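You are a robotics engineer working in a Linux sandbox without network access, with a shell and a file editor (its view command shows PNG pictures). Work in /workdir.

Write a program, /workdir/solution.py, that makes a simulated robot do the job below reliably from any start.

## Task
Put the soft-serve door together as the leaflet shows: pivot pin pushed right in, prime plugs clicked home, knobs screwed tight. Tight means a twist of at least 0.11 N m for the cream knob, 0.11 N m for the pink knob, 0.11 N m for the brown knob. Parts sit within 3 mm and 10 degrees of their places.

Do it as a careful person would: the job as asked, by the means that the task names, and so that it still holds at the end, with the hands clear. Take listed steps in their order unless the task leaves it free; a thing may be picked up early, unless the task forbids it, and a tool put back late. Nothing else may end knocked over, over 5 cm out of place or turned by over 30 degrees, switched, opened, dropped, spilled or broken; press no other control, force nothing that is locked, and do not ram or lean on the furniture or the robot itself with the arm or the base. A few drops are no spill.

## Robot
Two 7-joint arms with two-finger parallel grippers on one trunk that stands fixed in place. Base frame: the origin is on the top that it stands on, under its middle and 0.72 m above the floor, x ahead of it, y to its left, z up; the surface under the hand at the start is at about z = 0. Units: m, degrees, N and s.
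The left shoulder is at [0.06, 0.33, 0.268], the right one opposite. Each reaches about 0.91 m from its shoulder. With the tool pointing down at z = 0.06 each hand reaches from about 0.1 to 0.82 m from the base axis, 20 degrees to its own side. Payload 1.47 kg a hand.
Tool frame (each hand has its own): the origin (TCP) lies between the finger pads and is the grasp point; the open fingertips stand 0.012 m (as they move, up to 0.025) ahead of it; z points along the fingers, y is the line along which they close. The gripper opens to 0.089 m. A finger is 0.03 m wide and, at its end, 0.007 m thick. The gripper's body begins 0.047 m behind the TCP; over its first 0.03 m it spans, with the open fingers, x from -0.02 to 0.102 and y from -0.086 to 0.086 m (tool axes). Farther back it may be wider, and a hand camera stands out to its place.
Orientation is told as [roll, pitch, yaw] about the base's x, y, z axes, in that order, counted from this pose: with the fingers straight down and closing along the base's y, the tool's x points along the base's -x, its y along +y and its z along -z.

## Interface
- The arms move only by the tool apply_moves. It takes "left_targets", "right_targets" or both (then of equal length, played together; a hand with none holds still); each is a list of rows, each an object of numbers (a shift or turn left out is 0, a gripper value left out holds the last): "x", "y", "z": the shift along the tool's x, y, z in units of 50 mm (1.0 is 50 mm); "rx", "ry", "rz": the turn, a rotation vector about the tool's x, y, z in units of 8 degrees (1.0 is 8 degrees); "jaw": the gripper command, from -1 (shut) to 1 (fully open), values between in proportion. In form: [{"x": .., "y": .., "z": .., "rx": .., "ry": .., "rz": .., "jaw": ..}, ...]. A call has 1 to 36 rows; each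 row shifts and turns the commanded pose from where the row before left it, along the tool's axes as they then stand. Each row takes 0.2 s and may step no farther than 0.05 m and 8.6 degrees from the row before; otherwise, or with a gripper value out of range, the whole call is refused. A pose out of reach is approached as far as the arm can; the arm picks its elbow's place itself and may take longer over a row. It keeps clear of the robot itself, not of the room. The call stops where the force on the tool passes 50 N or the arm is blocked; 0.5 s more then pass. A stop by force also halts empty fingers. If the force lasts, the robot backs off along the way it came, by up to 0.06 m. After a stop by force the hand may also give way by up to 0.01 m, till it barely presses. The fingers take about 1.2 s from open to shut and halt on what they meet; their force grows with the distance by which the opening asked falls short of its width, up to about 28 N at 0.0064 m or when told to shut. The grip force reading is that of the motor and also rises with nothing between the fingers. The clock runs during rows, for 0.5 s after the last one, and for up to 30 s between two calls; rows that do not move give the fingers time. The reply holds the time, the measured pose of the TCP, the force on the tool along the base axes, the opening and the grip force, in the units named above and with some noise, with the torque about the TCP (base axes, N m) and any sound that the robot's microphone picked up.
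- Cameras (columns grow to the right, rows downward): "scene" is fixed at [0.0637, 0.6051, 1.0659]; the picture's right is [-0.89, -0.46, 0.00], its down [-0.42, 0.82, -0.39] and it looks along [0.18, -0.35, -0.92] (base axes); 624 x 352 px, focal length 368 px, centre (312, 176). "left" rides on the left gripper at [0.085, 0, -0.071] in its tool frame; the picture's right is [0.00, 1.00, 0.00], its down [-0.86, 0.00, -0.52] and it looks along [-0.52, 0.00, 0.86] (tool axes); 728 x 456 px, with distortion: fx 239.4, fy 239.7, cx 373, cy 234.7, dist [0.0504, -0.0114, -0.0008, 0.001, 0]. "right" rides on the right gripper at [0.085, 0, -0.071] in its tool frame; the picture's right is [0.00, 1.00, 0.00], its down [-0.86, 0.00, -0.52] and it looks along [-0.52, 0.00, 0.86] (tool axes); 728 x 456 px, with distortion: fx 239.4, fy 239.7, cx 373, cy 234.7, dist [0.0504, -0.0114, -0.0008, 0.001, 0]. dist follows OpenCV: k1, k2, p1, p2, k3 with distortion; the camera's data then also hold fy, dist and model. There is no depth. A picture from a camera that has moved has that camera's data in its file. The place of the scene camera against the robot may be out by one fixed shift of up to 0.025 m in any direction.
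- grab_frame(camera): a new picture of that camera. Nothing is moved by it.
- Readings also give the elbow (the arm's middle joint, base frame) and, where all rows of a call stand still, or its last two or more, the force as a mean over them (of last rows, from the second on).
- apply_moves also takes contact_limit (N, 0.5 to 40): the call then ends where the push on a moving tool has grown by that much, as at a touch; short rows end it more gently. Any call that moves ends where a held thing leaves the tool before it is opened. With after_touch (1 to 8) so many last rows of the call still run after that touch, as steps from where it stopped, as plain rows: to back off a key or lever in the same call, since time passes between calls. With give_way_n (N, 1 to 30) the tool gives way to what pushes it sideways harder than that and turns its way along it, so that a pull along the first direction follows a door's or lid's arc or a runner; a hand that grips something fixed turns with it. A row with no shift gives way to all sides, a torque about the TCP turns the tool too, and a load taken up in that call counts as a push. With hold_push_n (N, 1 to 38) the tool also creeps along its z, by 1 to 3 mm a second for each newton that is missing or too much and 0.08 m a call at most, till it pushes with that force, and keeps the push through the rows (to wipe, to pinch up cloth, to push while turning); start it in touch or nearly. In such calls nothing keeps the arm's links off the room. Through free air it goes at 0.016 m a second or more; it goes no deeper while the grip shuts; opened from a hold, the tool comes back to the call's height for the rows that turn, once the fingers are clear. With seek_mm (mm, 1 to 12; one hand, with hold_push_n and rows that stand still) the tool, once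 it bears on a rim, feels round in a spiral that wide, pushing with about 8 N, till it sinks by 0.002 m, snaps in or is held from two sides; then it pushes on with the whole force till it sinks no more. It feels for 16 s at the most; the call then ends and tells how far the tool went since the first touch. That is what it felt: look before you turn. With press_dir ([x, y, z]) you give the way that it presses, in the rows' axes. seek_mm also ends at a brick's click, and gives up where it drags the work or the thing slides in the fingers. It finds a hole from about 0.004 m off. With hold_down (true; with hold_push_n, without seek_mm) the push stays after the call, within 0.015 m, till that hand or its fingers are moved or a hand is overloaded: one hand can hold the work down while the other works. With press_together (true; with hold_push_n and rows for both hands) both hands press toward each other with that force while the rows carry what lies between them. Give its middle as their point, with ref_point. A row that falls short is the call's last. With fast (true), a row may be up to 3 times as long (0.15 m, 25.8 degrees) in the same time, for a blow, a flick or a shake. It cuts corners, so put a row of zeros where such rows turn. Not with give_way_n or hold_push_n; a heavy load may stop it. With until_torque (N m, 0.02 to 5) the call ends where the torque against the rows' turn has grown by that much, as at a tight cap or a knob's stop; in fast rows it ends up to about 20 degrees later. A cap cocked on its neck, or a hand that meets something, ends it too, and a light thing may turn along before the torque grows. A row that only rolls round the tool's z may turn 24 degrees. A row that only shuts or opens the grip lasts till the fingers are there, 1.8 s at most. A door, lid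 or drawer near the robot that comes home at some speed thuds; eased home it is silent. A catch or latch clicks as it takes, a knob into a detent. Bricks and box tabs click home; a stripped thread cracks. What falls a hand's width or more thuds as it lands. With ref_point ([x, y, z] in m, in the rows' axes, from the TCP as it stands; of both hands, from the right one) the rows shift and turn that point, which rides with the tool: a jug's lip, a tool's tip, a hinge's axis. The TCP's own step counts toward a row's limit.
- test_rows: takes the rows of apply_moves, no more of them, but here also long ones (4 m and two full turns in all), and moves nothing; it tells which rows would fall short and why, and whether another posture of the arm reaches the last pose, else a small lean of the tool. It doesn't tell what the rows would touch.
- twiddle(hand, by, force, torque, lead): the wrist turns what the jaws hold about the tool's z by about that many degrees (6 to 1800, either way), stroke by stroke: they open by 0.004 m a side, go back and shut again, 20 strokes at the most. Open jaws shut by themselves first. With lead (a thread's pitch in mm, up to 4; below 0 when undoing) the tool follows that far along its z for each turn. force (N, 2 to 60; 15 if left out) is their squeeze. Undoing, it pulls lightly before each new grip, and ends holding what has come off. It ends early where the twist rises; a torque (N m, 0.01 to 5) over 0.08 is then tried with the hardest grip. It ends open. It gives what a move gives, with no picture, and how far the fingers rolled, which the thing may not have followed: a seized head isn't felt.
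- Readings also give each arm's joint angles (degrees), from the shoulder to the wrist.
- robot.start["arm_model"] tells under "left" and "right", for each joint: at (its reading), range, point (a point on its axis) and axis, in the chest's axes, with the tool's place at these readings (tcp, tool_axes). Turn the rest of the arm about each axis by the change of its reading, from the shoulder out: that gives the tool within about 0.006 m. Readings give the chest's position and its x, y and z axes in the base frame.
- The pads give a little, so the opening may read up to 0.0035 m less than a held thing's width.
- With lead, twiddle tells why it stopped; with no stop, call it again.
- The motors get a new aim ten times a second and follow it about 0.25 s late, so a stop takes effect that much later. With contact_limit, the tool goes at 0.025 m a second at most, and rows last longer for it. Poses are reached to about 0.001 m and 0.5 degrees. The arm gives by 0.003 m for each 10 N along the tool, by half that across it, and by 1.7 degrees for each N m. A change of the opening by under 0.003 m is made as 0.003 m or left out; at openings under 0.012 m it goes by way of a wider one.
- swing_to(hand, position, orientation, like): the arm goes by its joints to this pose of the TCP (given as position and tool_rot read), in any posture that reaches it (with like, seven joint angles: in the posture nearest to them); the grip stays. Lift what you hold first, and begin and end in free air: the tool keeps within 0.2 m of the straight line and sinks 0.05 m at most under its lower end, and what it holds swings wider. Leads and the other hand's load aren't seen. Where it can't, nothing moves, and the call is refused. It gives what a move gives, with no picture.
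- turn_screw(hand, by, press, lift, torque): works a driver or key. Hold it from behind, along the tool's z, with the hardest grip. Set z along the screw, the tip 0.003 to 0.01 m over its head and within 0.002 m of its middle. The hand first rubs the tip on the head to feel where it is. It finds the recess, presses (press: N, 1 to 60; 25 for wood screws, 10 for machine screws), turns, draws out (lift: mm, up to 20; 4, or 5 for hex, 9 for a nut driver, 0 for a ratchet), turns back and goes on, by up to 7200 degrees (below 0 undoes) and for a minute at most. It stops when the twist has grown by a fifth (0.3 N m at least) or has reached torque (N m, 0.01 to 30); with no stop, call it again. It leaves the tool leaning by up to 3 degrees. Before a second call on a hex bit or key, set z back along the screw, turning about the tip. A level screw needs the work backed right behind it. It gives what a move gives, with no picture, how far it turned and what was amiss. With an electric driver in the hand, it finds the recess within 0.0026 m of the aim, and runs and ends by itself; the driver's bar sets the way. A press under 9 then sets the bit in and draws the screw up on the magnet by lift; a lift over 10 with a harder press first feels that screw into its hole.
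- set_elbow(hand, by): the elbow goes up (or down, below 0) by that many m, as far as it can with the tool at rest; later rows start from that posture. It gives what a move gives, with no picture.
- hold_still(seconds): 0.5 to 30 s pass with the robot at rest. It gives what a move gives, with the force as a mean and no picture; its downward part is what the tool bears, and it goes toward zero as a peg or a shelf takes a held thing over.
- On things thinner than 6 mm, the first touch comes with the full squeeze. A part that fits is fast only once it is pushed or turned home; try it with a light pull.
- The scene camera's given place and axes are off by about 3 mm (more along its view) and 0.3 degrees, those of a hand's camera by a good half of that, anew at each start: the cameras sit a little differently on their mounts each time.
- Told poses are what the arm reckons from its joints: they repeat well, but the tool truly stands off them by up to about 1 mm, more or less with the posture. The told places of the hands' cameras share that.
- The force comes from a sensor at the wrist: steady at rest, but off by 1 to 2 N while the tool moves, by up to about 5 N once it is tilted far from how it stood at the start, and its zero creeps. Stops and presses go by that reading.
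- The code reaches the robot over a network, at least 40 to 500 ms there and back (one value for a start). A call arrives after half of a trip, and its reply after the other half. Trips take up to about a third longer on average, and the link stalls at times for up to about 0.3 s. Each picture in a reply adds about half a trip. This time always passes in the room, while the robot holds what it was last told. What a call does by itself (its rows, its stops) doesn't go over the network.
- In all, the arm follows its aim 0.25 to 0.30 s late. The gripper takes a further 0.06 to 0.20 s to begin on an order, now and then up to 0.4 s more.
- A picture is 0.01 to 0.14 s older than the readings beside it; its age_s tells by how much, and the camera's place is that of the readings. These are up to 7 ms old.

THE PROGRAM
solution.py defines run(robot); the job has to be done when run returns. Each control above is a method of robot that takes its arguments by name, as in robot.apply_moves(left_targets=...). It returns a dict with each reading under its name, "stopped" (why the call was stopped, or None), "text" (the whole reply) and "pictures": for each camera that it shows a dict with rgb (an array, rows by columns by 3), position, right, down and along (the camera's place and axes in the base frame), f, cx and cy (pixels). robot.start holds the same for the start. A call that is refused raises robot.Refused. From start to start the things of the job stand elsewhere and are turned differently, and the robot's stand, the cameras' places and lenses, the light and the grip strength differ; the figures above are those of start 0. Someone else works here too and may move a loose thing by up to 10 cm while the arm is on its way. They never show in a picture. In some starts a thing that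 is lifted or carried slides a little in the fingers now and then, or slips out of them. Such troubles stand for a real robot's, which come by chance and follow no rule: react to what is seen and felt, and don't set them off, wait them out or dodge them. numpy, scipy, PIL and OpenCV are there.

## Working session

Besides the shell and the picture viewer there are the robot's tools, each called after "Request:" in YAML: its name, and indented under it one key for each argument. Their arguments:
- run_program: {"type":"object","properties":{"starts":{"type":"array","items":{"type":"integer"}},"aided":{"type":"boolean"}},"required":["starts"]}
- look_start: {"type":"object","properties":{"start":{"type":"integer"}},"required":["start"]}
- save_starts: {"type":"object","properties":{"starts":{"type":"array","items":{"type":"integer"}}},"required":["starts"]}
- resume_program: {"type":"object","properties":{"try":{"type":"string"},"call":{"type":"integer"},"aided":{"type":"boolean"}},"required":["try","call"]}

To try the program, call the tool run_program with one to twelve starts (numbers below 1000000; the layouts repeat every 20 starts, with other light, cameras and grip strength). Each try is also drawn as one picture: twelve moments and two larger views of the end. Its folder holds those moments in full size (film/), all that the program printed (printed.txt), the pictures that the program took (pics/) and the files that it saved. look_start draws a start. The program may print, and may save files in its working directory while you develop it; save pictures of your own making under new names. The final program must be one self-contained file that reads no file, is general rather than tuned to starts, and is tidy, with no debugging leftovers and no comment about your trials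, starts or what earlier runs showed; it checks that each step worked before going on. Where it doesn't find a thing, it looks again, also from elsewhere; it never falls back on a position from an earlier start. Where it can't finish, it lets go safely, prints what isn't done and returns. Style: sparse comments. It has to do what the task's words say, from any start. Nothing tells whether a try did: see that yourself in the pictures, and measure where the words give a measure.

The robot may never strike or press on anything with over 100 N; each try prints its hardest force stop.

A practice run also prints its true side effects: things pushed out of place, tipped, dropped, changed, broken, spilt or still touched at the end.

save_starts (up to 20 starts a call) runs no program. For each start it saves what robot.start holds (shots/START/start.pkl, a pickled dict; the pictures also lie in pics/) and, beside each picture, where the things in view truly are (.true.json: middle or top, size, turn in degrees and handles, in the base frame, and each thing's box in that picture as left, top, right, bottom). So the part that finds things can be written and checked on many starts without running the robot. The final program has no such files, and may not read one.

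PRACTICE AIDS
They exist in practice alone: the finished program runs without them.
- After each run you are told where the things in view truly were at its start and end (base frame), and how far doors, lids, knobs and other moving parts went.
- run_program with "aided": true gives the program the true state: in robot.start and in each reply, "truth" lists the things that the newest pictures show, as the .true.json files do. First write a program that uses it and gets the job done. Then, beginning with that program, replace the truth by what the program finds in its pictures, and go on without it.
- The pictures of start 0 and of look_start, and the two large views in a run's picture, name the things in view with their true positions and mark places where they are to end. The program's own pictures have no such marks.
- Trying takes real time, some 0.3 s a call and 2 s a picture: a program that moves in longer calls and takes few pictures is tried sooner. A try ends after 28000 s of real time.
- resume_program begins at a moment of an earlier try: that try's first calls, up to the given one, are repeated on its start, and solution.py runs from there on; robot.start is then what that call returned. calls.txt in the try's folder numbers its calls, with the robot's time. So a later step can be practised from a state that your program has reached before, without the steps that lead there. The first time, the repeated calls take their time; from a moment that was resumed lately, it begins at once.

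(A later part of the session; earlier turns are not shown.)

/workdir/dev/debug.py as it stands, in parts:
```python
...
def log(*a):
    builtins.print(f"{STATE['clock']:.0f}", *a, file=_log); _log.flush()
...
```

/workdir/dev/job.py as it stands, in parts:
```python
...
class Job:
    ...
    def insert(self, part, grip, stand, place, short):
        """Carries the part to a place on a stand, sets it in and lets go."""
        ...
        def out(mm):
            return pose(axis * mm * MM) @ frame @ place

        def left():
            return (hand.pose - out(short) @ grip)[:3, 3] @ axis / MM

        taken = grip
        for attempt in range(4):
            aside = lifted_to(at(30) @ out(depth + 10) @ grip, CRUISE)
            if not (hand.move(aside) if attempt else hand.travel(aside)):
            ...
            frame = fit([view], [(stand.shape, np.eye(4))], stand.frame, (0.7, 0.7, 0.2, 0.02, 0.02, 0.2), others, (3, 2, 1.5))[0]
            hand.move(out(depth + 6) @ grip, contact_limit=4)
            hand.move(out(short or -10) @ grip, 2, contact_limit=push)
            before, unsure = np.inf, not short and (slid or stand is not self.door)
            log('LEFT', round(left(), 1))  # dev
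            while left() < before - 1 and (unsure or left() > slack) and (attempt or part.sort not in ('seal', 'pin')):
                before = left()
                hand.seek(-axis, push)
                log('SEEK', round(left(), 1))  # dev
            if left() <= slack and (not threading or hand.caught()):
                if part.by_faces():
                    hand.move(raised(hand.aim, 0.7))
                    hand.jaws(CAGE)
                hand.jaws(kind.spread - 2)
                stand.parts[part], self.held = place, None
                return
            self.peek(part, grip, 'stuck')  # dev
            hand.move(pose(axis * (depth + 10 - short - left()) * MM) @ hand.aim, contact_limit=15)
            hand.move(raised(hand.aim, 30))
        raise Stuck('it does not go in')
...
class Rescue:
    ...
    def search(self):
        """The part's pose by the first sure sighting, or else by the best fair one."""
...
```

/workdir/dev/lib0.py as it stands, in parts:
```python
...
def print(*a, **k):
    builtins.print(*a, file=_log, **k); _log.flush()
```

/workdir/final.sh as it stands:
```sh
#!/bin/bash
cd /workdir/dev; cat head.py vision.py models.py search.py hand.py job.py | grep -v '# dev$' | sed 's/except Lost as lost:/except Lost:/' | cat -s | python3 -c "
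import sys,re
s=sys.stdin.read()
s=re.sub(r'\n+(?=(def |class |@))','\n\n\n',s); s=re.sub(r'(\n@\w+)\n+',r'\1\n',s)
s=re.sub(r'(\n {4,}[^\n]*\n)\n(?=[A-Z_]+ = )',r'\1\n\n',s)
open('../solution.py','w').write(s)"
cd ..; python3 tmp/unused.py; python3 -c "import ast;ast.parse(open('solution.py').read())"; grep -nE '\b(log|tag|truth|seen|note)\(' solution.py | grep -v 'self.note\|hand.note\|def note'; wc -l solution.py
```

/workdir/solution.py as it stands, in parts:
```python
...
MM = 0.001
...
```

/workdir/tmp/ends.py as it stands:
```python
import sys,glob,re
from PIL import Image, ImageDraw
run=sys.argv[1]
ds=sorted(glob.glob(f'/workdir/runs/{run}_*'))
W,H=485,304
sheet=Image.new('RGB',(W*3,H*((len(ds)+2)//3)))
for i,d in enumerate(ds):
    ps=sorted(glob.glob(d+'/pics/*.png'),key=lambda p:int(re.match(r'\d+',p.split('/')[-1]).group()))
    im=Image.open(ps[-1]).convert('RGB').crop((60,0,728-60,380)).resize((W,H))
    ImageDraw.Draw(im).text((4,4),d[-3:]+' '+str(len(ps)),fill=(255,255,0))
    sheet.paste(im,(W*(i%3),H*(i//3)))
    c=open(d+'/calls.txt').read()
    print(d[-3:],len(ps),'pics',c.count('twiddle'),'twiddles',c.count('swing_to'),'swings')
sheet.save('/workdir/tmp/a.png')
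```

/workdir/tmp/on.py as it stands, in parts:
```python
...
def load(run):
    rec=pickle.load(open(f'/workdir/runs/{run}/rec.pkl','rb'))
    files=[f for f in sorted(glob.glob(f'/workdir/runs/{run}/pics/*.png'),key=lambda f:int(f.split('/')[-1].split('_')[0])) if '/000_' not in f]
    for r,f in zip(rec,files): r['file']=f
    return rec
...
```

```bash
cd /workdir; sed -n 886,905p runs/061_start27/log.txt | cut -c1-210; sed -n 9,14p dev/debug.py
```

```text
1391     picture 200
1391 HELD low [  4.6 -20.5  -4.5] 83 17
1392     move<insert [181.7 -56.2  82.3   0.1   7.2 -99.7] w 10.9 28.1 F [-0.1, 0.0, -1.1] q [ 57   6  17 135  -7  46 160] 
1394     move<insert [181.6 -56.4  73.7   0.1   7.3 -99.6] w 10.9 27.8 F [0.0, 0.2, 0.2] q [ 57   7  17 136  -8  44 160] stopped in row 7 (left hand): CONTACT
1394 LEFT 4.2
1412     seek<insert [190.1 -55.   72.3  -0.8   7.3 -99.2] w 10.9 28.3 F [-1.1, -1.2, 2.5] q [ 56   8  17 135  -7  44 158] the left tool went since the first touch: [0.0085, 0.0016, -0.0014]
1412 SEEK 2.8
1428     seek<insert [189.6 -53.5  71.   -0.8   7.1 -97.3] w 10.9 27.7 F [-0.2, -3.0, 3.9] q [ 55   8  17 135  -7  44 160] the left tool went since the first touch: [-0.0006, 0.0014, -0.0012]
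1428 SEEK 1.5
1445     seek<insert [ 189.8  -53.9   68.5   -0.6    7.2 -100.8] w 10.9 28.1 F [0.4, -1.0, 4.1] q [ 55   8  18 136  -8  44 158] the left tool went since the first touch: [0.0001, -0.0005, -0.0026]
1445 SEEK -1.0
1462     seek<insert [ 189.6  -54.3   65.    -0.9    7.3 -100.7] w 10.9 28.4 F [-0.2, 1.7, 1.5] q [ 55   9  18 135  -8  43 158] the left tool went since the first touch: [-0.0002, -0.0002, -0.0033]
1462 SEEK -4.5
1479     seek<insert [192.3 -48.4  62.8  -1.    7.1 -96.6] w 10.9 28.0 F [0.8, 2.8, 3.8] q [ 54   8  17 136  -7  42 160] the left tool went since the first touch: [0.0027, 0.0058, -0.0022]
1479 SEEK -6.7
1496     seek<insert [193.2 -40.3  60.8  -1.8   6.5 -93.9] w 10.9 27.2 F [-4.5, 0.2, 4.5] q [ 53   7  17 138  -5  42 160] the left tool went since the first touch: [0.0008, 0.0084, -0.0018]
1496 SEEK -8.7
1513     seek<insert [196.7 -38.5  60.6  -0.3   6.2 -97.3] w 10.9 28.4 F [0.0, 3.6, 2.2] q [ 53   7  17 139  -7  40 159] the left tool went since the first touch: [0.0037, 0.0017, -0.0005]
1513 SEEK -8.9
1515     jaws<insert [196.7 -38.5  60.6  -0.3   6.2 -97.4] w 17.9 0.1 F [0.0, 0.1, -0.1] q [ 53   7  17 139  -7  40 159] 
def note(h, reply):
    STATE['clock'] = reply['clock']
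    extra = [l for l in h.text.split('\n') if not l.startswith(('left_', 'right_', 'clock', 'chest', 'left joints', 'right joints', 'stops so far', 'head pan'))]
    f = sys._getframe(2); names = []
    while f and len(names) < 3: names.append(f.f_code.co_name); f = f.f_back
    log('   ', '<'.join(n for n in names if n != 'play'), brief(h.pose), 'w', round(h.opening, 1), reply[h.side + '_grip_force'], 'F', reply[h.side + '_force'], 'q', np.round(reply[h.side + '_joint angles']).astype(int), ' | '.join(extra).replace('the force on the tool changed by as much as was asked; the commanded pose now lies on the row\'s line, as far along as the tool got', 'CONTACT')[:300])
```

```bash
cd /workdir && python3 - <<'EOF'
import glob,re
import numpy as np
for f in sorted(glob.glob('/workdir/runs/05[3-9]_*/log.txt')+glob.glob('/workdir/runs/061_*/log.txt')):
    last=None; chain=[]; part=''
    def flush():
        global chain
        if len(chain)>1 and (len(chain)>2 or max(c[0] for c in chain[:-1])>4): print(f.split('/')[-2],part,' '.join(f'{d:.0f}/{l}' for d,l in chain))
        chain=[]
    for l in open(f):
        m=re.search(r'PART (.*)',l)
        if m: flush(); part=m.group(1)
        m=re.search(r'(move|seek)<insert[^\[]*\[([^\]]*)\]',l)
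        if m:
            p=np.array(m.group(2).split(),float)[:2]
            if m.group(1)=='move': flush(); last=p
            else: cur=p
        m=re.search(r' SEEK (\S+)',l)
        if m and 'pin' not in part: chain.append((np.linalg.norm(cur-last),m.group(1)))
    flush()
EOF
```

```text
053_start124 middle lever 1/14.0 1/2.9 2/-0.4
053_start127 left liner 1/56.1 2/49.6 2/-1.9
053_start132 left lever 1/16.1 3/5.5 2/5.8
053_start134 right lever 2/11.7 5/10.4 8/10.4
054_start49 middle liner 2/53.8 4/45.7 6/30.4
054_start49 middle lever 6/3.1 3/2.4
054_start49 middle lever 1/6.4 3/2.6 2/2.2
055_start41 middle lever 6/5.2 5/4.8
055_start43 middle lever 2/12.5 2/6.0 0/4.6 2/4.1
055_start49 middle lever 1/9.2 3/7.7 3/1.6 5/1.6
058_start156 middle liner 2/54.5 5/36.5 1/-2.1
061_start21 middle lever 1/-11.9 2/-13.4 4/-13.9
061_start21 middle lever 4/0.2 4/-1.2 5/-2.2 6/-3.2
061_start25 left lever 7/7.8 6/6.9
061_start27 middle liner 1/54.2 1/47.6 3/-1.4
061_start27 left lever 2/6.7 1/5.2 2/4.6
061_start27 left lever 9/2.8 9/1.5 9/-1.0 8/-4.5 13/-6.7 20/-8.7 23/-8.9
061_start32 left lever 5/7.0 5/5.5 5/5.2
```

```bash
cd /workdir && python3 - <<'EOF'
p='dev/job.py'; s=open(p).read()
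def sub(a,b):
    global s
    assert s.count(a)==1,(s.count(a),a)
    s=s.replace(a,b)
sub("""        def left():
            return (hand.pose - out(short) @ grip)[:3, 3] @ axis / MM
""","""        def left():
            return (hand.pose - out(short) @ grip)[:3, 3] @ axis / MM

        def strayed():
            return np.linalg.norm(np.cross((hand.pose - out(short) @ grip)[:3, 3], axis)) > 7 * MM
""")
sub("""                log('SEEK', round(left(), 1))  # dev
""","""                log('SEEK', round(left(), 1))  # dev
                if strayed():
                    break
""")
open(p,'w').write(s)
EOF
./final.sh && cp solution.py dev/final_v2.py && diff dev/final_v1.py solution.py | grep '^>' | cut -c1-150
```

```text
UNDEF set()
longest 140 0
1723 solution.py
>         # The levers stand loose until the pin holds them, so they get a second look before it goes in.
>         self.todo += self.todo[-3:]
>         self.todo += [Part(f'{name} card', levers, at(-55, y0, 15), at(42.4, y, 122))
>                       for name, y0, y in (('vanilla', -40, 55), ('chocolate', 40, -55))]
>         self.todo += [Part(f'{name} knob', levers, at(70, y0, 15), at(-32.3, y, 203))
>                       for name, y0, y in (('cream', 0, 55), ('pink', -55, 0), ('brown', 55, -55))]
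>         for name, found in (('vanilla card', vanilla), ('chocolate card', chocolate),
>                             ('cream knob', cream), ('pink knob', pink), ('brown knob', brown)):
>             fits = [fit(views[:1], [(shape, np.eye(4))], T @ at(z=mm), (6, 1, 4, 1, 6, 1), reaches=(8, 6, 4, 3, 2, 1.5))[0]
>                     for mm in (0, -4, -8)]
>             sags = {(mm, angle): pose(down * mm) @ pinch @ pose(turn=angle * Y) @ inv(pinch) @ T
>                     for mm in range(25) for angle in np.arange(-21, 22, 1.5)}
>         def strayed():
>             return np.linalg.norm(np.cross((hand.pose - out(short) @ grip)[:3, 3], axis)) > 7 * MM
> 
>                 if strayed():
>                     break
>         with suppress(Exception):
>             rows = [self.colours(view, T, np.array([(1.5 * np.sign(facing[0]), y, z) for y in range(-18, 19) if abs(y) > 6]))
>                     for z in (42, 49, 56, 18, 11, 4)]
>                     variety = self.rng.uniform(0, 2 + 8 * max(0, self.part.misses - 1))
>                     cost = 0.1 * abs(lean) + 0.4 * roll + 2 * abs(side) + 3 * rank - 3 * bite + variety
>         options = [DOWN @ pose(turn=(roll, 0, 0)) @ pose(turn=lean * Y) @ inv(grip)
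>                    for roll in (0, 15, -15, 30, -30) for lean in range(-33, 46, 3)]
>             groups = [[spot @ at(z=12 * (sort == 'seal'), yaw=turn) for turn in turns[::2]]
>                       for spot in self.spots if sort not in ('pin', 'card', 'liner')]
>                                and job.room(place @ grip, part, kind) > room and not self.crowded(place @ grip)
>                                and self.within_reach(place @ grip)), 3)
>     except Exception as trouble:
>         undone = dict.fromkeys(part.name for part in job.todo if part is job.todo[0] or part not in job.door.parts)
>         print('Not done:', ', '.join(undone))
```

Request:
run_program:
  starts: [172,173,174,175,176,177,178,179,180,181,182,183]

```text
start 172: the program ran to its end; ended at 1652 s after 766 calls; force stops 0; side effects: none; picture: runs/062_start172/film.png
truly, at the start (base frame, m): spout seal middle [0.325, 0.109, 0.021], turned -84.0 degrees; spout liner middle [0.237, 0.13, 0.052], turned -102.0 degrees; draw valve middle [0.183, 0.141, 0.048], turned -102.0 degrees; draw lever middle [0.285, -0.44, 0.042], turned -92.0 degrees; spout seal middle [0.331, 0.055, 0.021], turned -84.0 degrees; spout liner middle [0.225, 0.076, 0.052], turned -102.0 degrees; draw valve middle [0.171, 0.088, 0.048], turned -102.0 degrees; draw lever middle [0.283, -0.495, 0.042], turned -92.0 degrees; spout seal middle [0.337, 0.0, 0.021], turned -84.0 degrees; spout liner middle [0.214, 0.022, 0.052], turned -102.0 degrees; draw valve middle [0.16, 0.034, 0.048], turned -102.0 degrees; draw lever middle [0.282, -0.55, 0.042], turned -92.0 degrees; pivot pin middle [0.393, -0.501, 0.032], turned 12.0 degrees; vanilla card middle [0.212, -0.533, 0.045],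 turned -92.0 degrees; chocolate card middle [0.214, -0.453, 0.045], turned -92.0 degrees; cream knob middle [0.338, -0.497, 0.039], turned -92.0 degrees
truly, at the end (base frame, m): spout seal middle [0.236, -0.195, 0.124], turned -91.0 degrees; spout liner middle [0.235, -0.196, 0.091], turned -90.0 degrees; draw valve middle [0.236, -0.196, 0.122], turned -92.0 degrees; draw lever middle [0.218, -0.195, 0.173], turned -91.0 degrees; spout seal middle [0.236, -0.251, 0.124], turned -91.0 degrees; spout liner middle [0.235, -0.251, 0.091], turned -90.0 degrees; draw valve middle [0.236, -0.251, 0.122], turned -94.0 degrees; draw lever middle [0.218, -0.25, 0.173], turned -91.0 degrees; spout seal middle [0.236, -0.305, 0.124], turned -92.0 degrees; spout liner middle [0.235, -0.305, 0.091], turned -92.0 degrees; draw valve middle [0.236, -0.306, 0.122], turned -94.0 degrees; draw lever middle [0.218, -0.305, 0.173], turned -92.0 degrees; pivot pin middle [0.203, -0.265, 0.147], turned 175.0 degrees; vanilla card middle [0.278, -0.195, 0.152], turned -90.0 degrees; chocolate card middle [0.278, -0.305, 0.152], turned -90.0 degrees; cream knob middle [0.203, -0.195, 0.221], turned -92.0 degrees

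start 173: the program ran to its end; ended at 1463 s after 749 calls; force stops 0; side effects: none; picture: runs/062_start173/film.png
truly, at the start (base frame, m): spout seal middle [0.34, 0.019, 0.021], turned -58.0 degrees; spout liner middle [0.203, 0.113, 0.052], turned -84.0 degrees; draw valve middle [0.149, 0.108, 0.048], turned -84.0 degrees; draw lever middle [0.25, -0.505, 0.042], turned -76.0 degrees; spout seal middle [0.369, -0.027, 0.021], turned -58.0 degrees; spout liner middle [0.209, 0.058, 0.052], turned -84.0 degrees; draw valve middle [0.154, 0.053, 0.048], turned -84.0 degrees; draw lever middle [0.263, -0.559, 0.042], turned -76.0 degrees; spout seal middle [0.399, -0.074, 0.021], turned -58.0 degrees; spout liner middle [0.214, 0.003, 0.052], turned -84.0 degrees; draw valve middle [0.16, -0.002, 0.048], turned -84.0 degrees; draw lever middle [0.277, -0.612, 0.042], turned -76.0 degrees; pivot pin middle [0.37, -0.535, 0.032], turned 28.0 degrees; vanilla card middle [0.205, -0.614, 0.045], turned -76.0 degrees; chocolate card middle [0.185, -0.537, 0.045], turned -76.0 degrees; cream knob middle [0.316, -0.545, 0.039], turned -76.0 degrees
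truly, at the end (base frame, m): spout seal middle [0.236, -0.195, 0.124], turned -90.0 degrees; spout liner middle [0.235, -0.196, 0.091], turned -91.0 degrees; draw valve middle [0.236, -0.196, 0.122], turned -91.0 degrees; draw lever middle [0.219, -0.195, 0.173], turned -90.0 degrees; spout seal middle [0.235, -0.25, 0.124], turned -91.0 degrees; spout liner middle [0.235, -0.251, 0.091], turned -90.0 degrees; draw valve middle [0.236, -0.251, 0.122], turned -91.0 degrees; draw lever middle [0.218, -0.25, 0.173], turned -90.0 degrees; spout seal middle [0.235, -0.306, 0.124], turned -93.0 degrees; spout liner middle [0.235, -0.306, 0.091], turned -90.0 degrees; draw valve middle [0.235, -0.306, 0.122], turned -94.0 degrees; draw lever middle [0.218, -0.305, 0.173], turned -91.0 degrees; pivot pin middle [0.203, -0.264, 0.147], turned 179.0 degrees; vanilla card middle [0.278, -0.195, 0.152], turned -90.0 degrees; chocolate card middle [0.278, -0.306, 0.152], turned -90.0 degrees; cream knob middle [0.203, -0.195, 0.221], turned -90.0 degrees

start 174: the program ran to its end; ended at 1533 s after 757 calls; force stops 0; side effects: none; picture: runs/062_start174/film.png
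truly, at the start (base frame, m): spout seal middle [0.327, 0.18, 0.021], turned -89.0 degrees; spout liner middle [0.189, 0.196, 0.052], turned -71.0 degrees; draw valve middle [0.136, 0.178, 0.048], turned -71.0 degrees; draw lever middle [0.209, -0.424, 0.042], turned -71.0 degrees; spout seal middle [0.327, 0.125, 0.021], turned -89.0 degrees; spout liner middle [0.206, 0.144, 0.052], turned -71.0 degrees; draw valve middle [0.154, 0.126, 0.048], turned -71.0 degrees; draw lever middle [0.227, -0.476, 0.042], turned -71.0 degrees; spout seal middle [0.328, 0.07, 0.021], turned -89.0 degrees; spout liner middle [0.224, 0.091, 0.052], turned -71.0 degrees; draw valve middle [0.172, 0.074, 0.048], turned -71.0 degrees; draw lever middle [0.245, -0.528, 0.042], turned -71.0 degrees; pivot pin middle [0.332, -0.444, 0.032], turned 33.0 degrees; vanilla card middle [0.173, -0.537, 0.045], turned -71.0 degrees; chocolate card middle [0.148, -0.461, 0.045], turned -71.0 degrees; cream knob middle [0.279, -0.459, 0.039], turned -71.0 degrees
truly, at the end (base frame, m): spout seal middle [0.236, -0.095, 0.124], turned -90.0 degrees; spout liner middle [0.235, -0.095, 0.091], turned -60.0 degrees; draw valve middle [0.236, -0.096, 0.122], turned -91.0 degrees; draw lever middle [0.218, -0.095, 0.173], turned -91.0 degrees; spout seal middle [0.236, -0.15, 0.124], turned -93.0 degrees; spout liner middle [0.236, -0.15, 0.091], turned -94.0 degrees; draw valve middle [0.236, -0.151, 0.122], turned -94.0 degrees; draw lever middle [0.218, -0.15, 0.173], turned -91.0 degrees; spout seal middle [0.236, -0.206, 0.124], turned -92.0 degrees; spout liner middle [0.235, -0.205, 0.091], turned -92.0 degrees; draw valve middle [0.236, -0.206, 0.122], turned -93.0 degrees; draw lever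 middle [0.218, -0.205, 0.173], turned -90.0 degrees; pivot pin middle [0.203, -0.164, 0.147], turned 180.0 degrees; vanilla card middle [0.278, -0.095, 0.152], turned -90.0 degrees; chocolate card middle [0.278, -0.206, 0.152], turned -90.0 degrees; cream knob middle [0.203, -0.095, 0.221], turned -91.0 degrees

start 175: the program ran to its end; ended at 1671 s after 830 calls; force stops 0; side effects: none; picture: runs/062_start175/film.png
truly, at the start (base frame, m): spout seal middle [0.334, 0.545, 0.021], turned -107.0 degrees; spout liner middle [0.109, 0.588, 0.052], turned -82.0 degrees; draw valve middle [0.054, 0.58, 0.048], turned -82.0 degrees; draw lever middle [0.259, 0.005, 0.042], turned -83.0 degrees; spout seal middle [0.318, 0.492, 0.021], turned -107.0 degrees; spout liner middle [0.117, 0.534, 0.052], turned -82.0 degrees; draw valve middle [0.062, 0.526, 0.048], turned -82.0 degrees; draw lever middle [0.266, -0.05, 0.042], turned -83.0 degrees; spout seal middle [0.303, 0.44, 0.021], turned -107.0 degrees; spout liner middle [0.125, 0.479, 0.052], turned -82.0 degrees; draw valve middle [0.07, 0.471, 0.048], turned -82.0 degrees; draw lever middle [0.272, -0.104, 0.042], turned -83.0 degrees; pivot pin middle [0.375, -0.04, 0.032], turned 20.0 degrees; cream knob middle [0.32, -0.043, 0.039], turned -83.0 degrees; pink knob middle [0.326, -0.098, 0.039], turned -83.0 degrees; brown knob middle [0.313, 0.011, 0.039], turned -83.0 degrees
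truly, at the end (base frame, m): spout seal middle [0.235, 0.305, 0.124], turned -92.0 degrees; spout liner middle [0.236, 0.304, 0.091], turned -91.0 degrees; draw valve middle [0.236, 0.304, 0.122], turned -92.0 degrees; draw lever middle [0.219, 0.305, 0.173], turned -92.0 degrees; spout seal middle [0.236, 0.25, 0.124], turned -87.0 degrees; spout liner middle [0.235, 0.249, 0.091], turned -89.0 degrees; draw valve middle [0.235, 0.249, 0.122], turned -94.0 degrees; draw lever middle [0.219, 0.25, 0.173], turned -91.0 degrees; spout seal middle [0.236, 0.194, 0.124], turned -92.0 degrees; spout liner middle [0.236, 0.195, 0.091], turned -123.0 degrees; draw valve middle [0.236, 0.194, 0.122], turned -93.0 degrees; draw lever middle [0.219, 0.195, 0.173], turned -90.0 degrees; pivot pin middle [0.203, 0.236, 0.147], turned 180.0 degrees; vanilla card middle [0.278, 0.304, 0.152], turned -90.0 degrees; chocolate card middle [0.278, 0.194, 0.152], turned -90.0 degrees; cream knob middle [0.203, 0.305, 0.221], turned -92.0 degrees

start 176: the program ran to its end; ended at 1633 s after 768 calls; force stops 0; side effects: none; picture: runs/062_start176/film.png
truly, at the start (base frame, m): spout seal middle [0.324, 0.097, 0.021], turned -90.0 degrees; spout liner middle [0.241, 0.121, 0.052], turned -94.0 degrees; draw valve middle [0.186, 0.125, 0.048], turned -94.0 degrees; draw lever middle [0.238, -0.514, 0.042], turned -89.0 degrees; spout seal middle [0.324, 0.042, 0.021], turned -90.0 degrees; spout liner middle [0.237, 0.066, 0.052], turned -94.0 degrees; draw valve middle [0.182, 0.07, 0.048], turned -94.0 degrees; draw lever middle [0.239, -0.569, 0.042], turned -89.0 degrees; spout seal middle [0.323, -0.013, 0.021], turned -90.0 degrees;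 spout liner middle [0.233, 0.011, 0.052], turned -94.0 degrees; draw valve middle [0.178, 0.015, 0.048], turned -94.0 degrees; draw lever middle [0.24, -0.624, 0.042], turned -89.0 degrees; pivot pin middle [0.348, -0.571, 0.032], turned 15.0 degrees; vanilla card middle [0.169, -0.61, 0.045], turned -89.0 degrees; chocolate card middle [0.168, -0.53, 0.045], turned -89.0 degrees; cream knob middle [0.293, -0.569, 0.039], turned -89.0 degrees
truly, at the end (base frame, m): spout seal middle [0.236, -0.195, 0.124], turned -92.0 degrees; spout liner middle [0.235, -0.195, 0.091], turned -93.0 degrees; draw valve middle [0.236, -0.196, 0.122], turned -93.0 degrees; draw lever middle [0.218, -0.195, 0.173], turned -90.0 degrees; spout seal middle [0.236, -0.25, 0.124], turned -91.0 degrees; spout liner middle [0.236, -0.25, 0.091], turned -92.0 degrees; draw valve middle [0.236, -0.251, 0.122], turned -92.0 degrees; draw lever middle [0.218, -0.25, 0.173], turned -91.0 degrees; spout seal middle [0.236, -0.305, 0.124], turned -90.0 degrees; spout liner middle [0.236, -0.305, 0.091], turned -92.0 degrees; draw valve middle [0.236, -0.306, 0.122], turned -92.0 degrees; draw lever middle [0.219, -0.305, 0.173], turned -90.0 degrees; pivot pin middle [0.203, -0.263, 0.147], turned 179.0 degrees; vanilla card middle [0.278, -0.195, 0.152], turned -90.0 degrees; chocolate card middle [0.278, -0.305, 0.152], turned -90.0 degrees; cream knob middle [0.203, -0.195, 0.221], turned -89.0 degrees

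start 177: the program ran to its end; ended at 1626 s after 792 calls; force stops 0; side effects: none; picture: runs/062_start177/film.png
truly, at the start (base frame, m): spout seal middle [0.344, 0.533, 0.021], turned -102.0 degrees; spout liner middle [0.157, 0.58, 0.052], turned -92.0 degrees; draw valve middle [0.102, 0.581, 0.048], turned -92.0 degrees; draw lever middle [0.246, 0.003, 0.042], turned -101.0 degrees; spout seal middle [0.333, 0.479, 0.021], turned -102.0 degrees; spout liner middle [0.155, 0.525, 0.052], turned -92.0 degrees; draw valve middle [0.1, 0.526, 0.048], turned -92.0 degrees; draw lever middle [0.235, -0.051, 0.042], turned -101.0 degrees; spout seal middle [0.321, 0.425, 0.021], turned -102.0 degrees; spout liner middle [0.154, 0.47, 0.052], turned -92.0 degrees; draw valve middle [0.099, 0.471, 0.048], turned -92.0 degrees; draw lever middle [0.225, -0.105, 0.042], turned -101.0 degrees; pivot pin middle [0.343, -0.075, 0.032], turned 3.0 degrees; cream knob middle [0.289, -0.061, 0.039], turned -101.0 degrees; pink knob middle [0.279, -0.116, 0.039], turned -101.0 degrees; brown knob middle [0.299, -0.007, 0.039], turned -101.0 degrees
truly, at the end (base frame, m): spout seal middle [0.236, 0.305, 0.124], turned -87.0 degrees; spout liner middle [0.236, 0.305, 0.091], turned -92.0 degrees; draw valve middle [0.236, 0.304, 0.122], turned -94.0 degrees; draw lever middle [0.219, 0.305, 0.173], turned -92.0 degrees; spout seal middle [0.236, 0.25, 0.124], turned -93.0 degrees; spout liner middle [0.236, 0.25, 0.091], turned -92.0 degrees; draw valve middle [0.236, 0.249, 0.122], turned -92.0 degrees; draw lever middle [0.219, 0.25, 0.173], turned -91.0 degrees; spout seal middle [0.236, 0.195, 0.124], turned -106.0 degrees; spout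 liner middle [0.236, 0.195, 0.091], turned -123.0 degrees; draw valve middle [0.236, 0.194, 0.122], turned -93.0 degrees; draw lever middle [0.218, 0.195, 0.173], turned -91.0 degrees; pivot pin middle [0.203, 0.237, 0.147], turned 176.0 degrees; vanilla card middle [0.278, 0.305, 0.152], turned -90.0 degrees; chocolate card middle [0.278, 0.194, 0.152], turned -90.0 degrees; cream knob middle [0.203, 0.305, 0.221], turned -92.0 degrees

start 178: the program ran to its end; ended at 1837 s after 771 calls; force stops 0; side effects: none; picture: runs/062_start178/film.png
truly, at the start (base frame, m): spout seal middle [0.353, 0.582, 0.021], turned -104.0 degrees; spout liner middle [0.123, 0.602, 0.052], turned -73.0 degrees; draw valve middle [0.07, 0.587, 0.048], turned -73.0 degrees; draw lever middle [0.266, 0.025, 0.042], turned -95.0 degrees; spout seal middle [0.339, 0.529, 0.021], turned -104.0 degrees; spout liner middle [0.138, 0.55, 0.052], turned -73.0 degrees; draw valve middle [0.086, 0.534, 0.048], turned -73.0 degrees; draw lever middle [0.261, -0.03, 0.042], turned -95.0 degrees; spout seal middle [0.326, 0.476, 0.021], turned -104.0 degrees; spout liner middle [0.154, 0.497, 0.052], turned -73.0 degrees; draw valve middle [0.101, 0.481, 0.048], turned -73.0 degrees; draw lever middle [0.256, -0.084, 0.042], turned -95.0 degrees; pivot pin middle [0.37, -0.043, 0.032], turned 8.0 degrees; chocolate card middle [0.195, 0.017, 0.045], turned -95.0 degrees; cream knob middle [0.315, -0.035, 0.039], turned -95.0 degrees; pink knob middle [0.31, -0.09, 0.039], turned -95.0 degrees
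truly, at the end (base frame, m): spout seal middle [0.236, 0.305, 0.124], turned -89.0 degrees; spout liner middle [0.236, 0.305, 0.091], turned -92.0 degrees; draw valve middle [0.236, 0.304, 0.122], turned -92.0 degrees; draw lever middle [0.219, 0.305, 0.173], turned -90.0 degrees; spout seal middle [0.235, 0.25, 0.124], turned -89.0 degrees; spout liner middle [0.236, 0.249, 0.091], turned -91.0 degrees; draw valve middle [0.236, 0.249, 0.122], turned -93.0 degrees; draw lever middle [0.219, 0.249, 0.173], turned -93.0 degrees; spout seal middle [0.236, 0.194, 0.124], turned -93.0 degrees; spout liner middle [0.236, 0.195, 0.091], turned -93.0 degrees; draw valve middle [0.236, 0.194, 0.122], turned -93.0 degrees; draw lever middle [0.219, 0.194, 0.173], turned -92.0 degrees; pivot pin middle [0.203, 0.236, 0.147], turned 176.0 degrees; vanilla card middle [0.278, 0.305, 0.152], turned -90.0 degrees; chocolate card middle [0.279, 0.195, 0.152], turned -90.0 degrees; cream knob middle [0.203, 0.305, 0.221], turned -90.0 degrees

start 179: the program ran to its end; ended at 1616 s after 760 calls; force stops 0; side effects: none; picture: runs/062_start179/film.png
truly, at the start (base frame, m): spout seal middle [0.432, 0.09, 0.021], turned -101.0 degrees; spout liner middle [0.232, 0.055, 0.052], turned -96.0 degrees; draw valve middle [0.178, 0.061, 0.048], turned -96.0 degrees; draw lever middle [0.107, -0.527, 0.042], turned -70.0 degrees; spout seal middle [0.421, 0.036, 0.021], turned -101.0 degrees; spout liner middle [0.226, 0.0, 0.052], turned -96.0 degrees; draw valve middle [0.172, 0.006, 0.048], turned -96.0 degrees; draw lever middle [0.126, -0.579, 0.042], turned -70.0 degrees; spout seal middle [0.411, -0.018, 0.021], turned -101.0 degrees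; spout liner middle [0.22, -0.055, 0.052], turned -96.0 degrees; draw valve middle [0.166, -0.049, 0.048], turned -96.0 degrees; draw lever middle [0.144, -0.63, 0.042], turned -70.0 degrees; pivot pin middle [0.23, -0.545, 0.032], turned 34.0 degrees; vanilla card middle [0.073, -0.64, 0.045], turned -70.0 degrees; chocolate card middle [0.046, -0.565, 0.045], turned -70.0 degrees; cream knob middle [0.177, -0.56, 0.039], turned -70.0 degrees
truly, at the end (base frame, m): spout seal middle [0.236, -0.195, 0.124], turned -92.0 degrees; spout liner middle [0.236, -0.195, 0.091], turned -93.0 degrees; draw valve middle [0.236, -0.196, 0.122], turned -92.0 degrees; draw lever middle [0.218, -0.195, 0.173], turned -91.0 degrees; spout seal middle [0.236, -0.251, 0.124], turned -92.0 degrees; spout liner middle [0.235, -0.25, 0.091], turned -92.0 degrees; draw valve middle [0.236, -0.251, 0.122], turned -93.0 degrees; draw lever middle [0.219, -0.25, 0.173], turned -92.0 degrees; spout seal middle [0.236, -0.305, 0.124], turned -89.0 degrees; spout liner middle [0.235, -0.306, 0.091], turned -90.0 degrees; draw valve middle [0.235, -0.306, 0.122], turned -94.0 degrees; draw lever middle [0.218, -0.305, 0.173], turned -92.0 degrees; pivot pin middle [0.203, -0.263, 0.147], turned 1.0 degrees; vanilla card middle [0.278, -0.195, 0.152], turned -90.0 degrees; chocolate card middle [0.278, -0.305, 0.152], turned -90.0 degrees; cream knob middle [0.203, -0.195, 0.221], turned -91.0 degrees

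start 180: the program ran to its end; ended at 1475 s after 753 calls; force stops 0; side effects: none; picture: runs/062_start180/film.png
truly, at the start (base frame, m): spout seal middle [0.327, 0.568, 0.021], turned -91.0 degrees; spout liner middle [0.169, 0.601, 0.052], turned -69.0 degrees; draw valve middle [0.118, 0.581, 0.048], turned -69.0 degrees; draw lever middle [0.22, 0.016, 0.042], turned -111.0 degrees; spout seal middle [0.326, 0.513, 0.021], turned -91.0 degrees; spout liner middle [0.189, 0.55, 0.052], turned -69.0 degrees; draw valve middle [0.137, 0.53, 0.048], turned -69.0 degrees; draw lever middle [0.2, -0.035, 0.042], turned -111.0 degrees; spout seal middle [0.325, 0.458, 0.021], turned -91.0 degrees; spout liner middle [0.209, 0.498, 0.052], turned -69.0 degrees; draw valve middle [0.157, 0.479, 0.048], turned -69.0 degrees; draw lever middle [0.181, -0.087, 0.042], turned -111.0 degrees; pivot pin middle [0.302, -0.077, 0.032], turned -7.0 degrees; chocolate card middle [0.149, 0.027, 0.045], turned -111.0 degrees; cream knob middle [0.251, -0.055, 0.039], turned -111.0 degrees; pink knob middle [0.232, -0.106, 0.039], turned -111.0 degrees
truly, at the end (base frame, m): spout seal middle [0.235, 0.304, 0.124], turned -89.0 degrees; spout liner middle [0.236, 0.304, 0.091], turned -91.0 degrees; draw valve middle [0.236, 0.304, 0.122], turned -91.0 degrees; draw lever middle [0.219, 0.304, 0.173], turned -92.0 degrees; spout seal middle [0.236, 0.25, 0.124], turned -92.0 degrees; spout liner middle [0.236, 0.249, 0.091], turned -92.0 degrees; draw valve middle [0.236, 0.249, 0.122], turned -94.0 degrees; draw lever middle [0.218, 0.249, 0.173], turned -92.0 degrees; spout seal middle [0.236, 0.195, 0.124], turned -91.0 degrees; spout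 liner middle [0.236, 0.195, 0.091], turned -92.0 degrees; draw valve middle [0.236, 0.194, 0.122], turned -94.0 degrees; draw lever middle [0.219, 0.194, 0.173], turned -92.0 degrees; pivot pin middle [0.203, 0.236, 0.147], turned 180.0 degrees; vanilla card middle [0.278, 0.305, 0.152], turned -90.0 degrees; chocolate card middle [0.278, 0.195, 0.152], turned -90.0 degrees; cream knob middle [0.203, 0.305, 0.221], turned -92.0 degrees

start 181: the program ran to its end; ended at 1490 s after 760 calls; force stops 0; side effects: none; picture: runs/062_start181/film.png
truly, at the start (base frame, m): spout seal middle [0.327, 0.556, 0.021], turned -109.0 degrees; spout liner middle [0.108, 0.602, 0.052], turned -76.0 degrees; draw valve middle [0.055, 0.589, 0.048], turned -76.0 degrees; draw lever middle [0.201, 0.009, 0.042], turned -77.0 degrees; spout seal middle [0.309, 0.504, 0.021], turned -109.0 degrees; spout liner middle [0.121, 0.549, 0.052], turned -76.0 degrees; draw valve middle [0.067, 0.536, 0.048], turned -76.0 degrees; draw lever middle [0.213, -0.044, 0.042], turned -77.0 degrees; spout seal middle [0.291, 0.452, 0.021], turned -109.0 degrees; spout liner middle [0.134, 0.495, 0.052], turned -76.0 degrees; draw valve middle [0.08, 0.482, 0.048], turned -76.0 degrees; draw lever middle [0.225, -0.098, 0.042], turned -77.0 degrees; pivot pin middle [0.321, -0.023, 0.032], turned 26.0 degrees; vanilla card middle [0.153, -0.099, 0.045], turned -77.0 degrees; chocolate card middle [0.136, -0.021, 0.045], turned -77.0 degrees; cream knob middle [0.266, -0.032, 0.039], turned -77.0 degrees
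truly, at the end (base frame, m): spout seal middle [0.235, 0.305, 0.124], turned -88.0 degrees; spout liner middle [0.236, 0.305, 0.091], turned -93.0 degrees; draw valve middle [0.236, 0.304, 0.122], turned -93.0 degrees; draw lever middle [0.219, 0.305, 0.173], turned -91.0 degrees; spout seal middle [0.235, 0.249, 0.124], turned -85.0 degrees; spout liner middle [0.235, 0.249, 0.091], turned -79.0 degrees; draw valve middle [0.236, 0.249, 0.122], turned -94.0 degrees; draw lever middle [0.219, 0.249, 0.173], turned -92.0 degrees; spout liner middle [0.236, 0.195, 0.091], turned -87.0 degrees; draw valve middle [0.236, 0.194, 0.122], turned -94.0 degrees; draw lever middle [0.219, 0.195, 0.173], turned -91.0 degrees; pivot pin middle [0.203, 0.236, 0.147], turned 5.0 degrees; vanilla card middle [0.278, 0.305, 0.152], turned -90.0 degrees; chocolate card middle [0.278, 0.195, 0.152], turned -90.0 degrees; cream knob middle [0.203, 0.305, 0.221], turned -97.0 degrees; pink knob middle [0.203, 0.25, 0.221], turned -91.0 degrees

start 182: the program ran to its end; ended at 1446 s after 750 calls; force stops 0; side effects: none; picture: runs/062_start182/film.png
truly, at the start (base frame, m): spout seal middle [0.232, 0.609, 0.021], turned -89.0 degrees; spout liner middle [0.119, 0.591, 0.052], turned -83.0 degrees; draw valve middle [0.064, 0.584, 0.048], turned -83.0 degrees; draw lever middle [0.213, -0.021, 0.042], turned -115.0 degrees; spout seal middle [0.232, 0.554, 0.021], turned -89.0 degrees; spout liner middle [0.126, 0.536, 0.052], turned -83.0 degrees; draw valve middle [0.071, 0.529, 0.048], turned -83.0 degrees; draw lever middle [0.19, -0.071, 0.042], turned -115.0 degrees; spout seal middle [0.233, 0.499, 0.021], turned -89.0 degrees; spout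 liner middle [0.132, 0.481, 0.052], turned -83.0 degrees; draw valve middle [0.078, 0.475, 0.048], turned -83.0 degrees; draw lever middle [0.166, -0.121, 0.042], turned -115.0 degrees; pivot pin middle [0.287, -0.121, 0.032], turned -12.0 degrees; chocolate card middle [0.143, -0.005, 0.045], turned -115.0 degrees; prime plug middle [0.018, 0.551, 0.039], turned -83.0 degrees; prime plug middle [0.025, 0.495, 0.039], turned -83.0 degrees
truly, at the end (base frame, m): spout seal middle [0.236, 0.305, 0.124], turned -89.0 degrees; spout liner middle [0.236, 0.305, 0.091], turned -93.0 degrees; draw valve middle [0.236, 0.304, 0.122], turned -93.0 degrees; draw lever middle [0.218, 0.305, 0.173], turned -91.0 degrees; spout seal middle [0.235, 0.25, 0.124], turned -94.0 degrees; spout liner middle [0.236, 0.25, 0.091], turned -92.0 degrees; draw valve middle [0.236, 0.249, 0.122], turned -92.0 degrees; draw lever middle [0.219, 0.249, 0.173], turned -92.0 degrees; spout seal middle [0.236, 0.195, 0.124], turned -83.0 degrees; spout liner middle [0.235, 0.195, 0.091], turned -118.0 degrees; draw valve middle [0.236, 0.194, 0.122], turned -93.0 degrees; draw lever middle [0.219, 0.195, 0.173], turned -90.0 degrees; pivot pin middle [0.203, 0.236, 0.147], turned 178.0 degrees; vanilla card middle [0.278, 0.305, 0.152], turned -90.0 degrees; chocolate card middle [0.278, 0.195, 0.152], turned -90.0 degrees; cream knob middle [0.203, 0.305, 0.221], turned -92.0 degrees

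start 183: the program ran to its end; ended at 1825 s after 973 calls; force stops 0; side effects: none; picture: runs/062_start183/film.png
truly, at the start (base frame, m): spout seal middle [0.344, 0.632, 0.021], turned -114.0 degrees; spout liner middle [0.194, 0.575, 0.052], turned -108.0 degrees; draw valve middle [0.142, 0.592, 0.048], turned -108.0 degrees; draw lever middle [0.167, -0.015, 0.042], turned -75.0 degrees; spout seal middle [0.321, 0.582, 0.021], turned -114.0 degrees; spout liner middle [0.177, 0.523, 0.052], turned -108.0 degrees; draw valve middle [0.125, 0.54, 0.048], turned -108.0 degrees; draw lever middle [0.181, -0.068, 0.042], turned -75.0 degrees; spout seal middle [0.298, 0.532, 0.021], turned -114.0 degrees; spout liner middle [0.16, 0.471, 0.052], turned -108.0 degrees; draw valve middle [0.108, 0.488, 0.048], turned -108.0 degrees; draw lever middle [0.196, -0.121, 0.042], turned -75.0 degrees; pivot pin middle [0.288, -0.042, 0.032], turned 29.0 degrees; vanilla card middle [0.124, -0.126, 0.045], turned -75.0 degrees; chocolate card middle [0.103, -0.049, 0.045], turned -75.0 degrees; cream knob middle [0.234, -0.054, 0.039], turned -75.0 degrees
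truly, at the end (base frame, m): spout seal middle [0.236, 0.305, 0.124], turned -90.0 degrees; spout liner middle [0.236, 0.305, 0.091], turned -102.0 degrees; draw valve middle [0.236, 0.304, 0.122], turned -94.0 degrees; draw lever middle [0.219, 0.305, 0.173], turned -91.0 degrees; spout seal middle [0.236, 0.249, 0.124], turned -100.0 degrees; spout liner middle [0.236, 0.249, 0.091], turned -91.0 degrees; draw valve middle [0.236, 0.249, 0.122], turned -92.0 degrees; draw lever middle [0.219, 0.25, 0.173], turned -91.0 degrees; spout seal middle [0.236, 0.195, 0.124], turned -91.0 degrees; spout liner middle [0.236, 0.195, 0.091], turned -122.0 degrees; draw valve middle [0.236, 0.194, 0.122], turned -92.0 degrees; draw lever middle [0.219, 0.195, 0.173], turned -91.0 degrees; pivot pin middle [0.203, 0.236, 0.147], turned 178.0 degrees; vanilla card middle [0.278, 0.305, 0.152], turned -90.0 degrees; chocolate card middle [0.278, 0.195, 0.152], turned -90.0 degrees; cream knob middle [0.203, 0.305, 0.221], turned -90.0 degrees
```

```bash
cd /workdir; cmp solution.py runs/062_start183/solution.py && echo same; cat runs/062_*/printed.txt | wc -c; python3 tmp/ends.py 062; cat > tmp/story.py <<'EOF'
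import sys,glob,re,json
import numpy as np
for d in sorted(glob.glob(f'/workdir/runs/{sys.argv[1]}_*')):
    ps=sorted(glob.glob(d+'/pics/*.json'),key=lambda p:int(re.match(r'\d+',p.split('/')[-1]).group()))
    n=[int(re.match(r'\d+',p.split('/')[-1]).group()) for p in ps]
    P=np.array([json.load(open(p))['position'] for p in ps])*1000
    if len(ps)<=143: continue
    y0=P[-1,1]+55
    Z=lambda a:np.c_[a[:,0],a[:,1],a[:,2]]
    # pictures in front of each look at the racks from close by, per part
    cuts=[i for i in range(1,len(P)-1) if P[i,2]<260 and abs(P[i,1]-y0)>130 and np.hypot(*(P[i+1,:2]-P[i,:2]))<6 and 25<P[i,2]-P[i+1,2]<90 and P[i-1,2]>P[i,2]-5 and np.hypot(*(P[i-1,:2]-P[i,:2]))>40]
    cuts.append(len(P))
    print(d[-3:],len(cuts)-1,'picks; first',cuts[0],'|',' '.join(f'#{k+1}@{n[a]}-{n[b-1]}:{b-a}' for k,(a,b) in enumerate(zip(cuts,cuts[1:])) if b-a!=6))
EOF
python3 tmp/story.py 062
```

```text
same
0
172 146 pics 51 twiddles 57 swings
173 143 pics 51 twiddles 57 swings
174 142 pics 51 twiddles 59 swings
175 157 pics 51 twiddles 69 swings
176 146 pics 51 twiddles 57 swings
177 150 pics 51 twiddles 59 swings
178 145 pics 51 twiddles 57 swings
179 144 pics 51 twiddles 57 swings
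180 143 pics 51 twiddles 57 swings
181 144 pics 51 twiddles 57 swings
182 143 pics 51 twiddles 57 swings
183 191 pics 51 twiddles 105 swings
172 20 picks; first 20 | #11@375-415:9 #12@421-453:9
175 20 picks; first 20 | #12@405-438:9 #13@444-554:20
176 20 picks; first 20 | #10@341-377:9 #12@416-449:9
177 21 picks; first 20 | #3@122-131:3 #10@321-354:7 #13@420-467:12
178 20 picks; first 20 | #7@250-284:7 #9@322-355:7 #12@425-457:9
179 20 picks; first 20 | #9@312-345:7 #12@414-447:9
181 20 picks; first 20 | #8@278-311:7 #12@406-440:9
183 20 picks; first 20 | #11@366-615:54 #12@621-653:9
```

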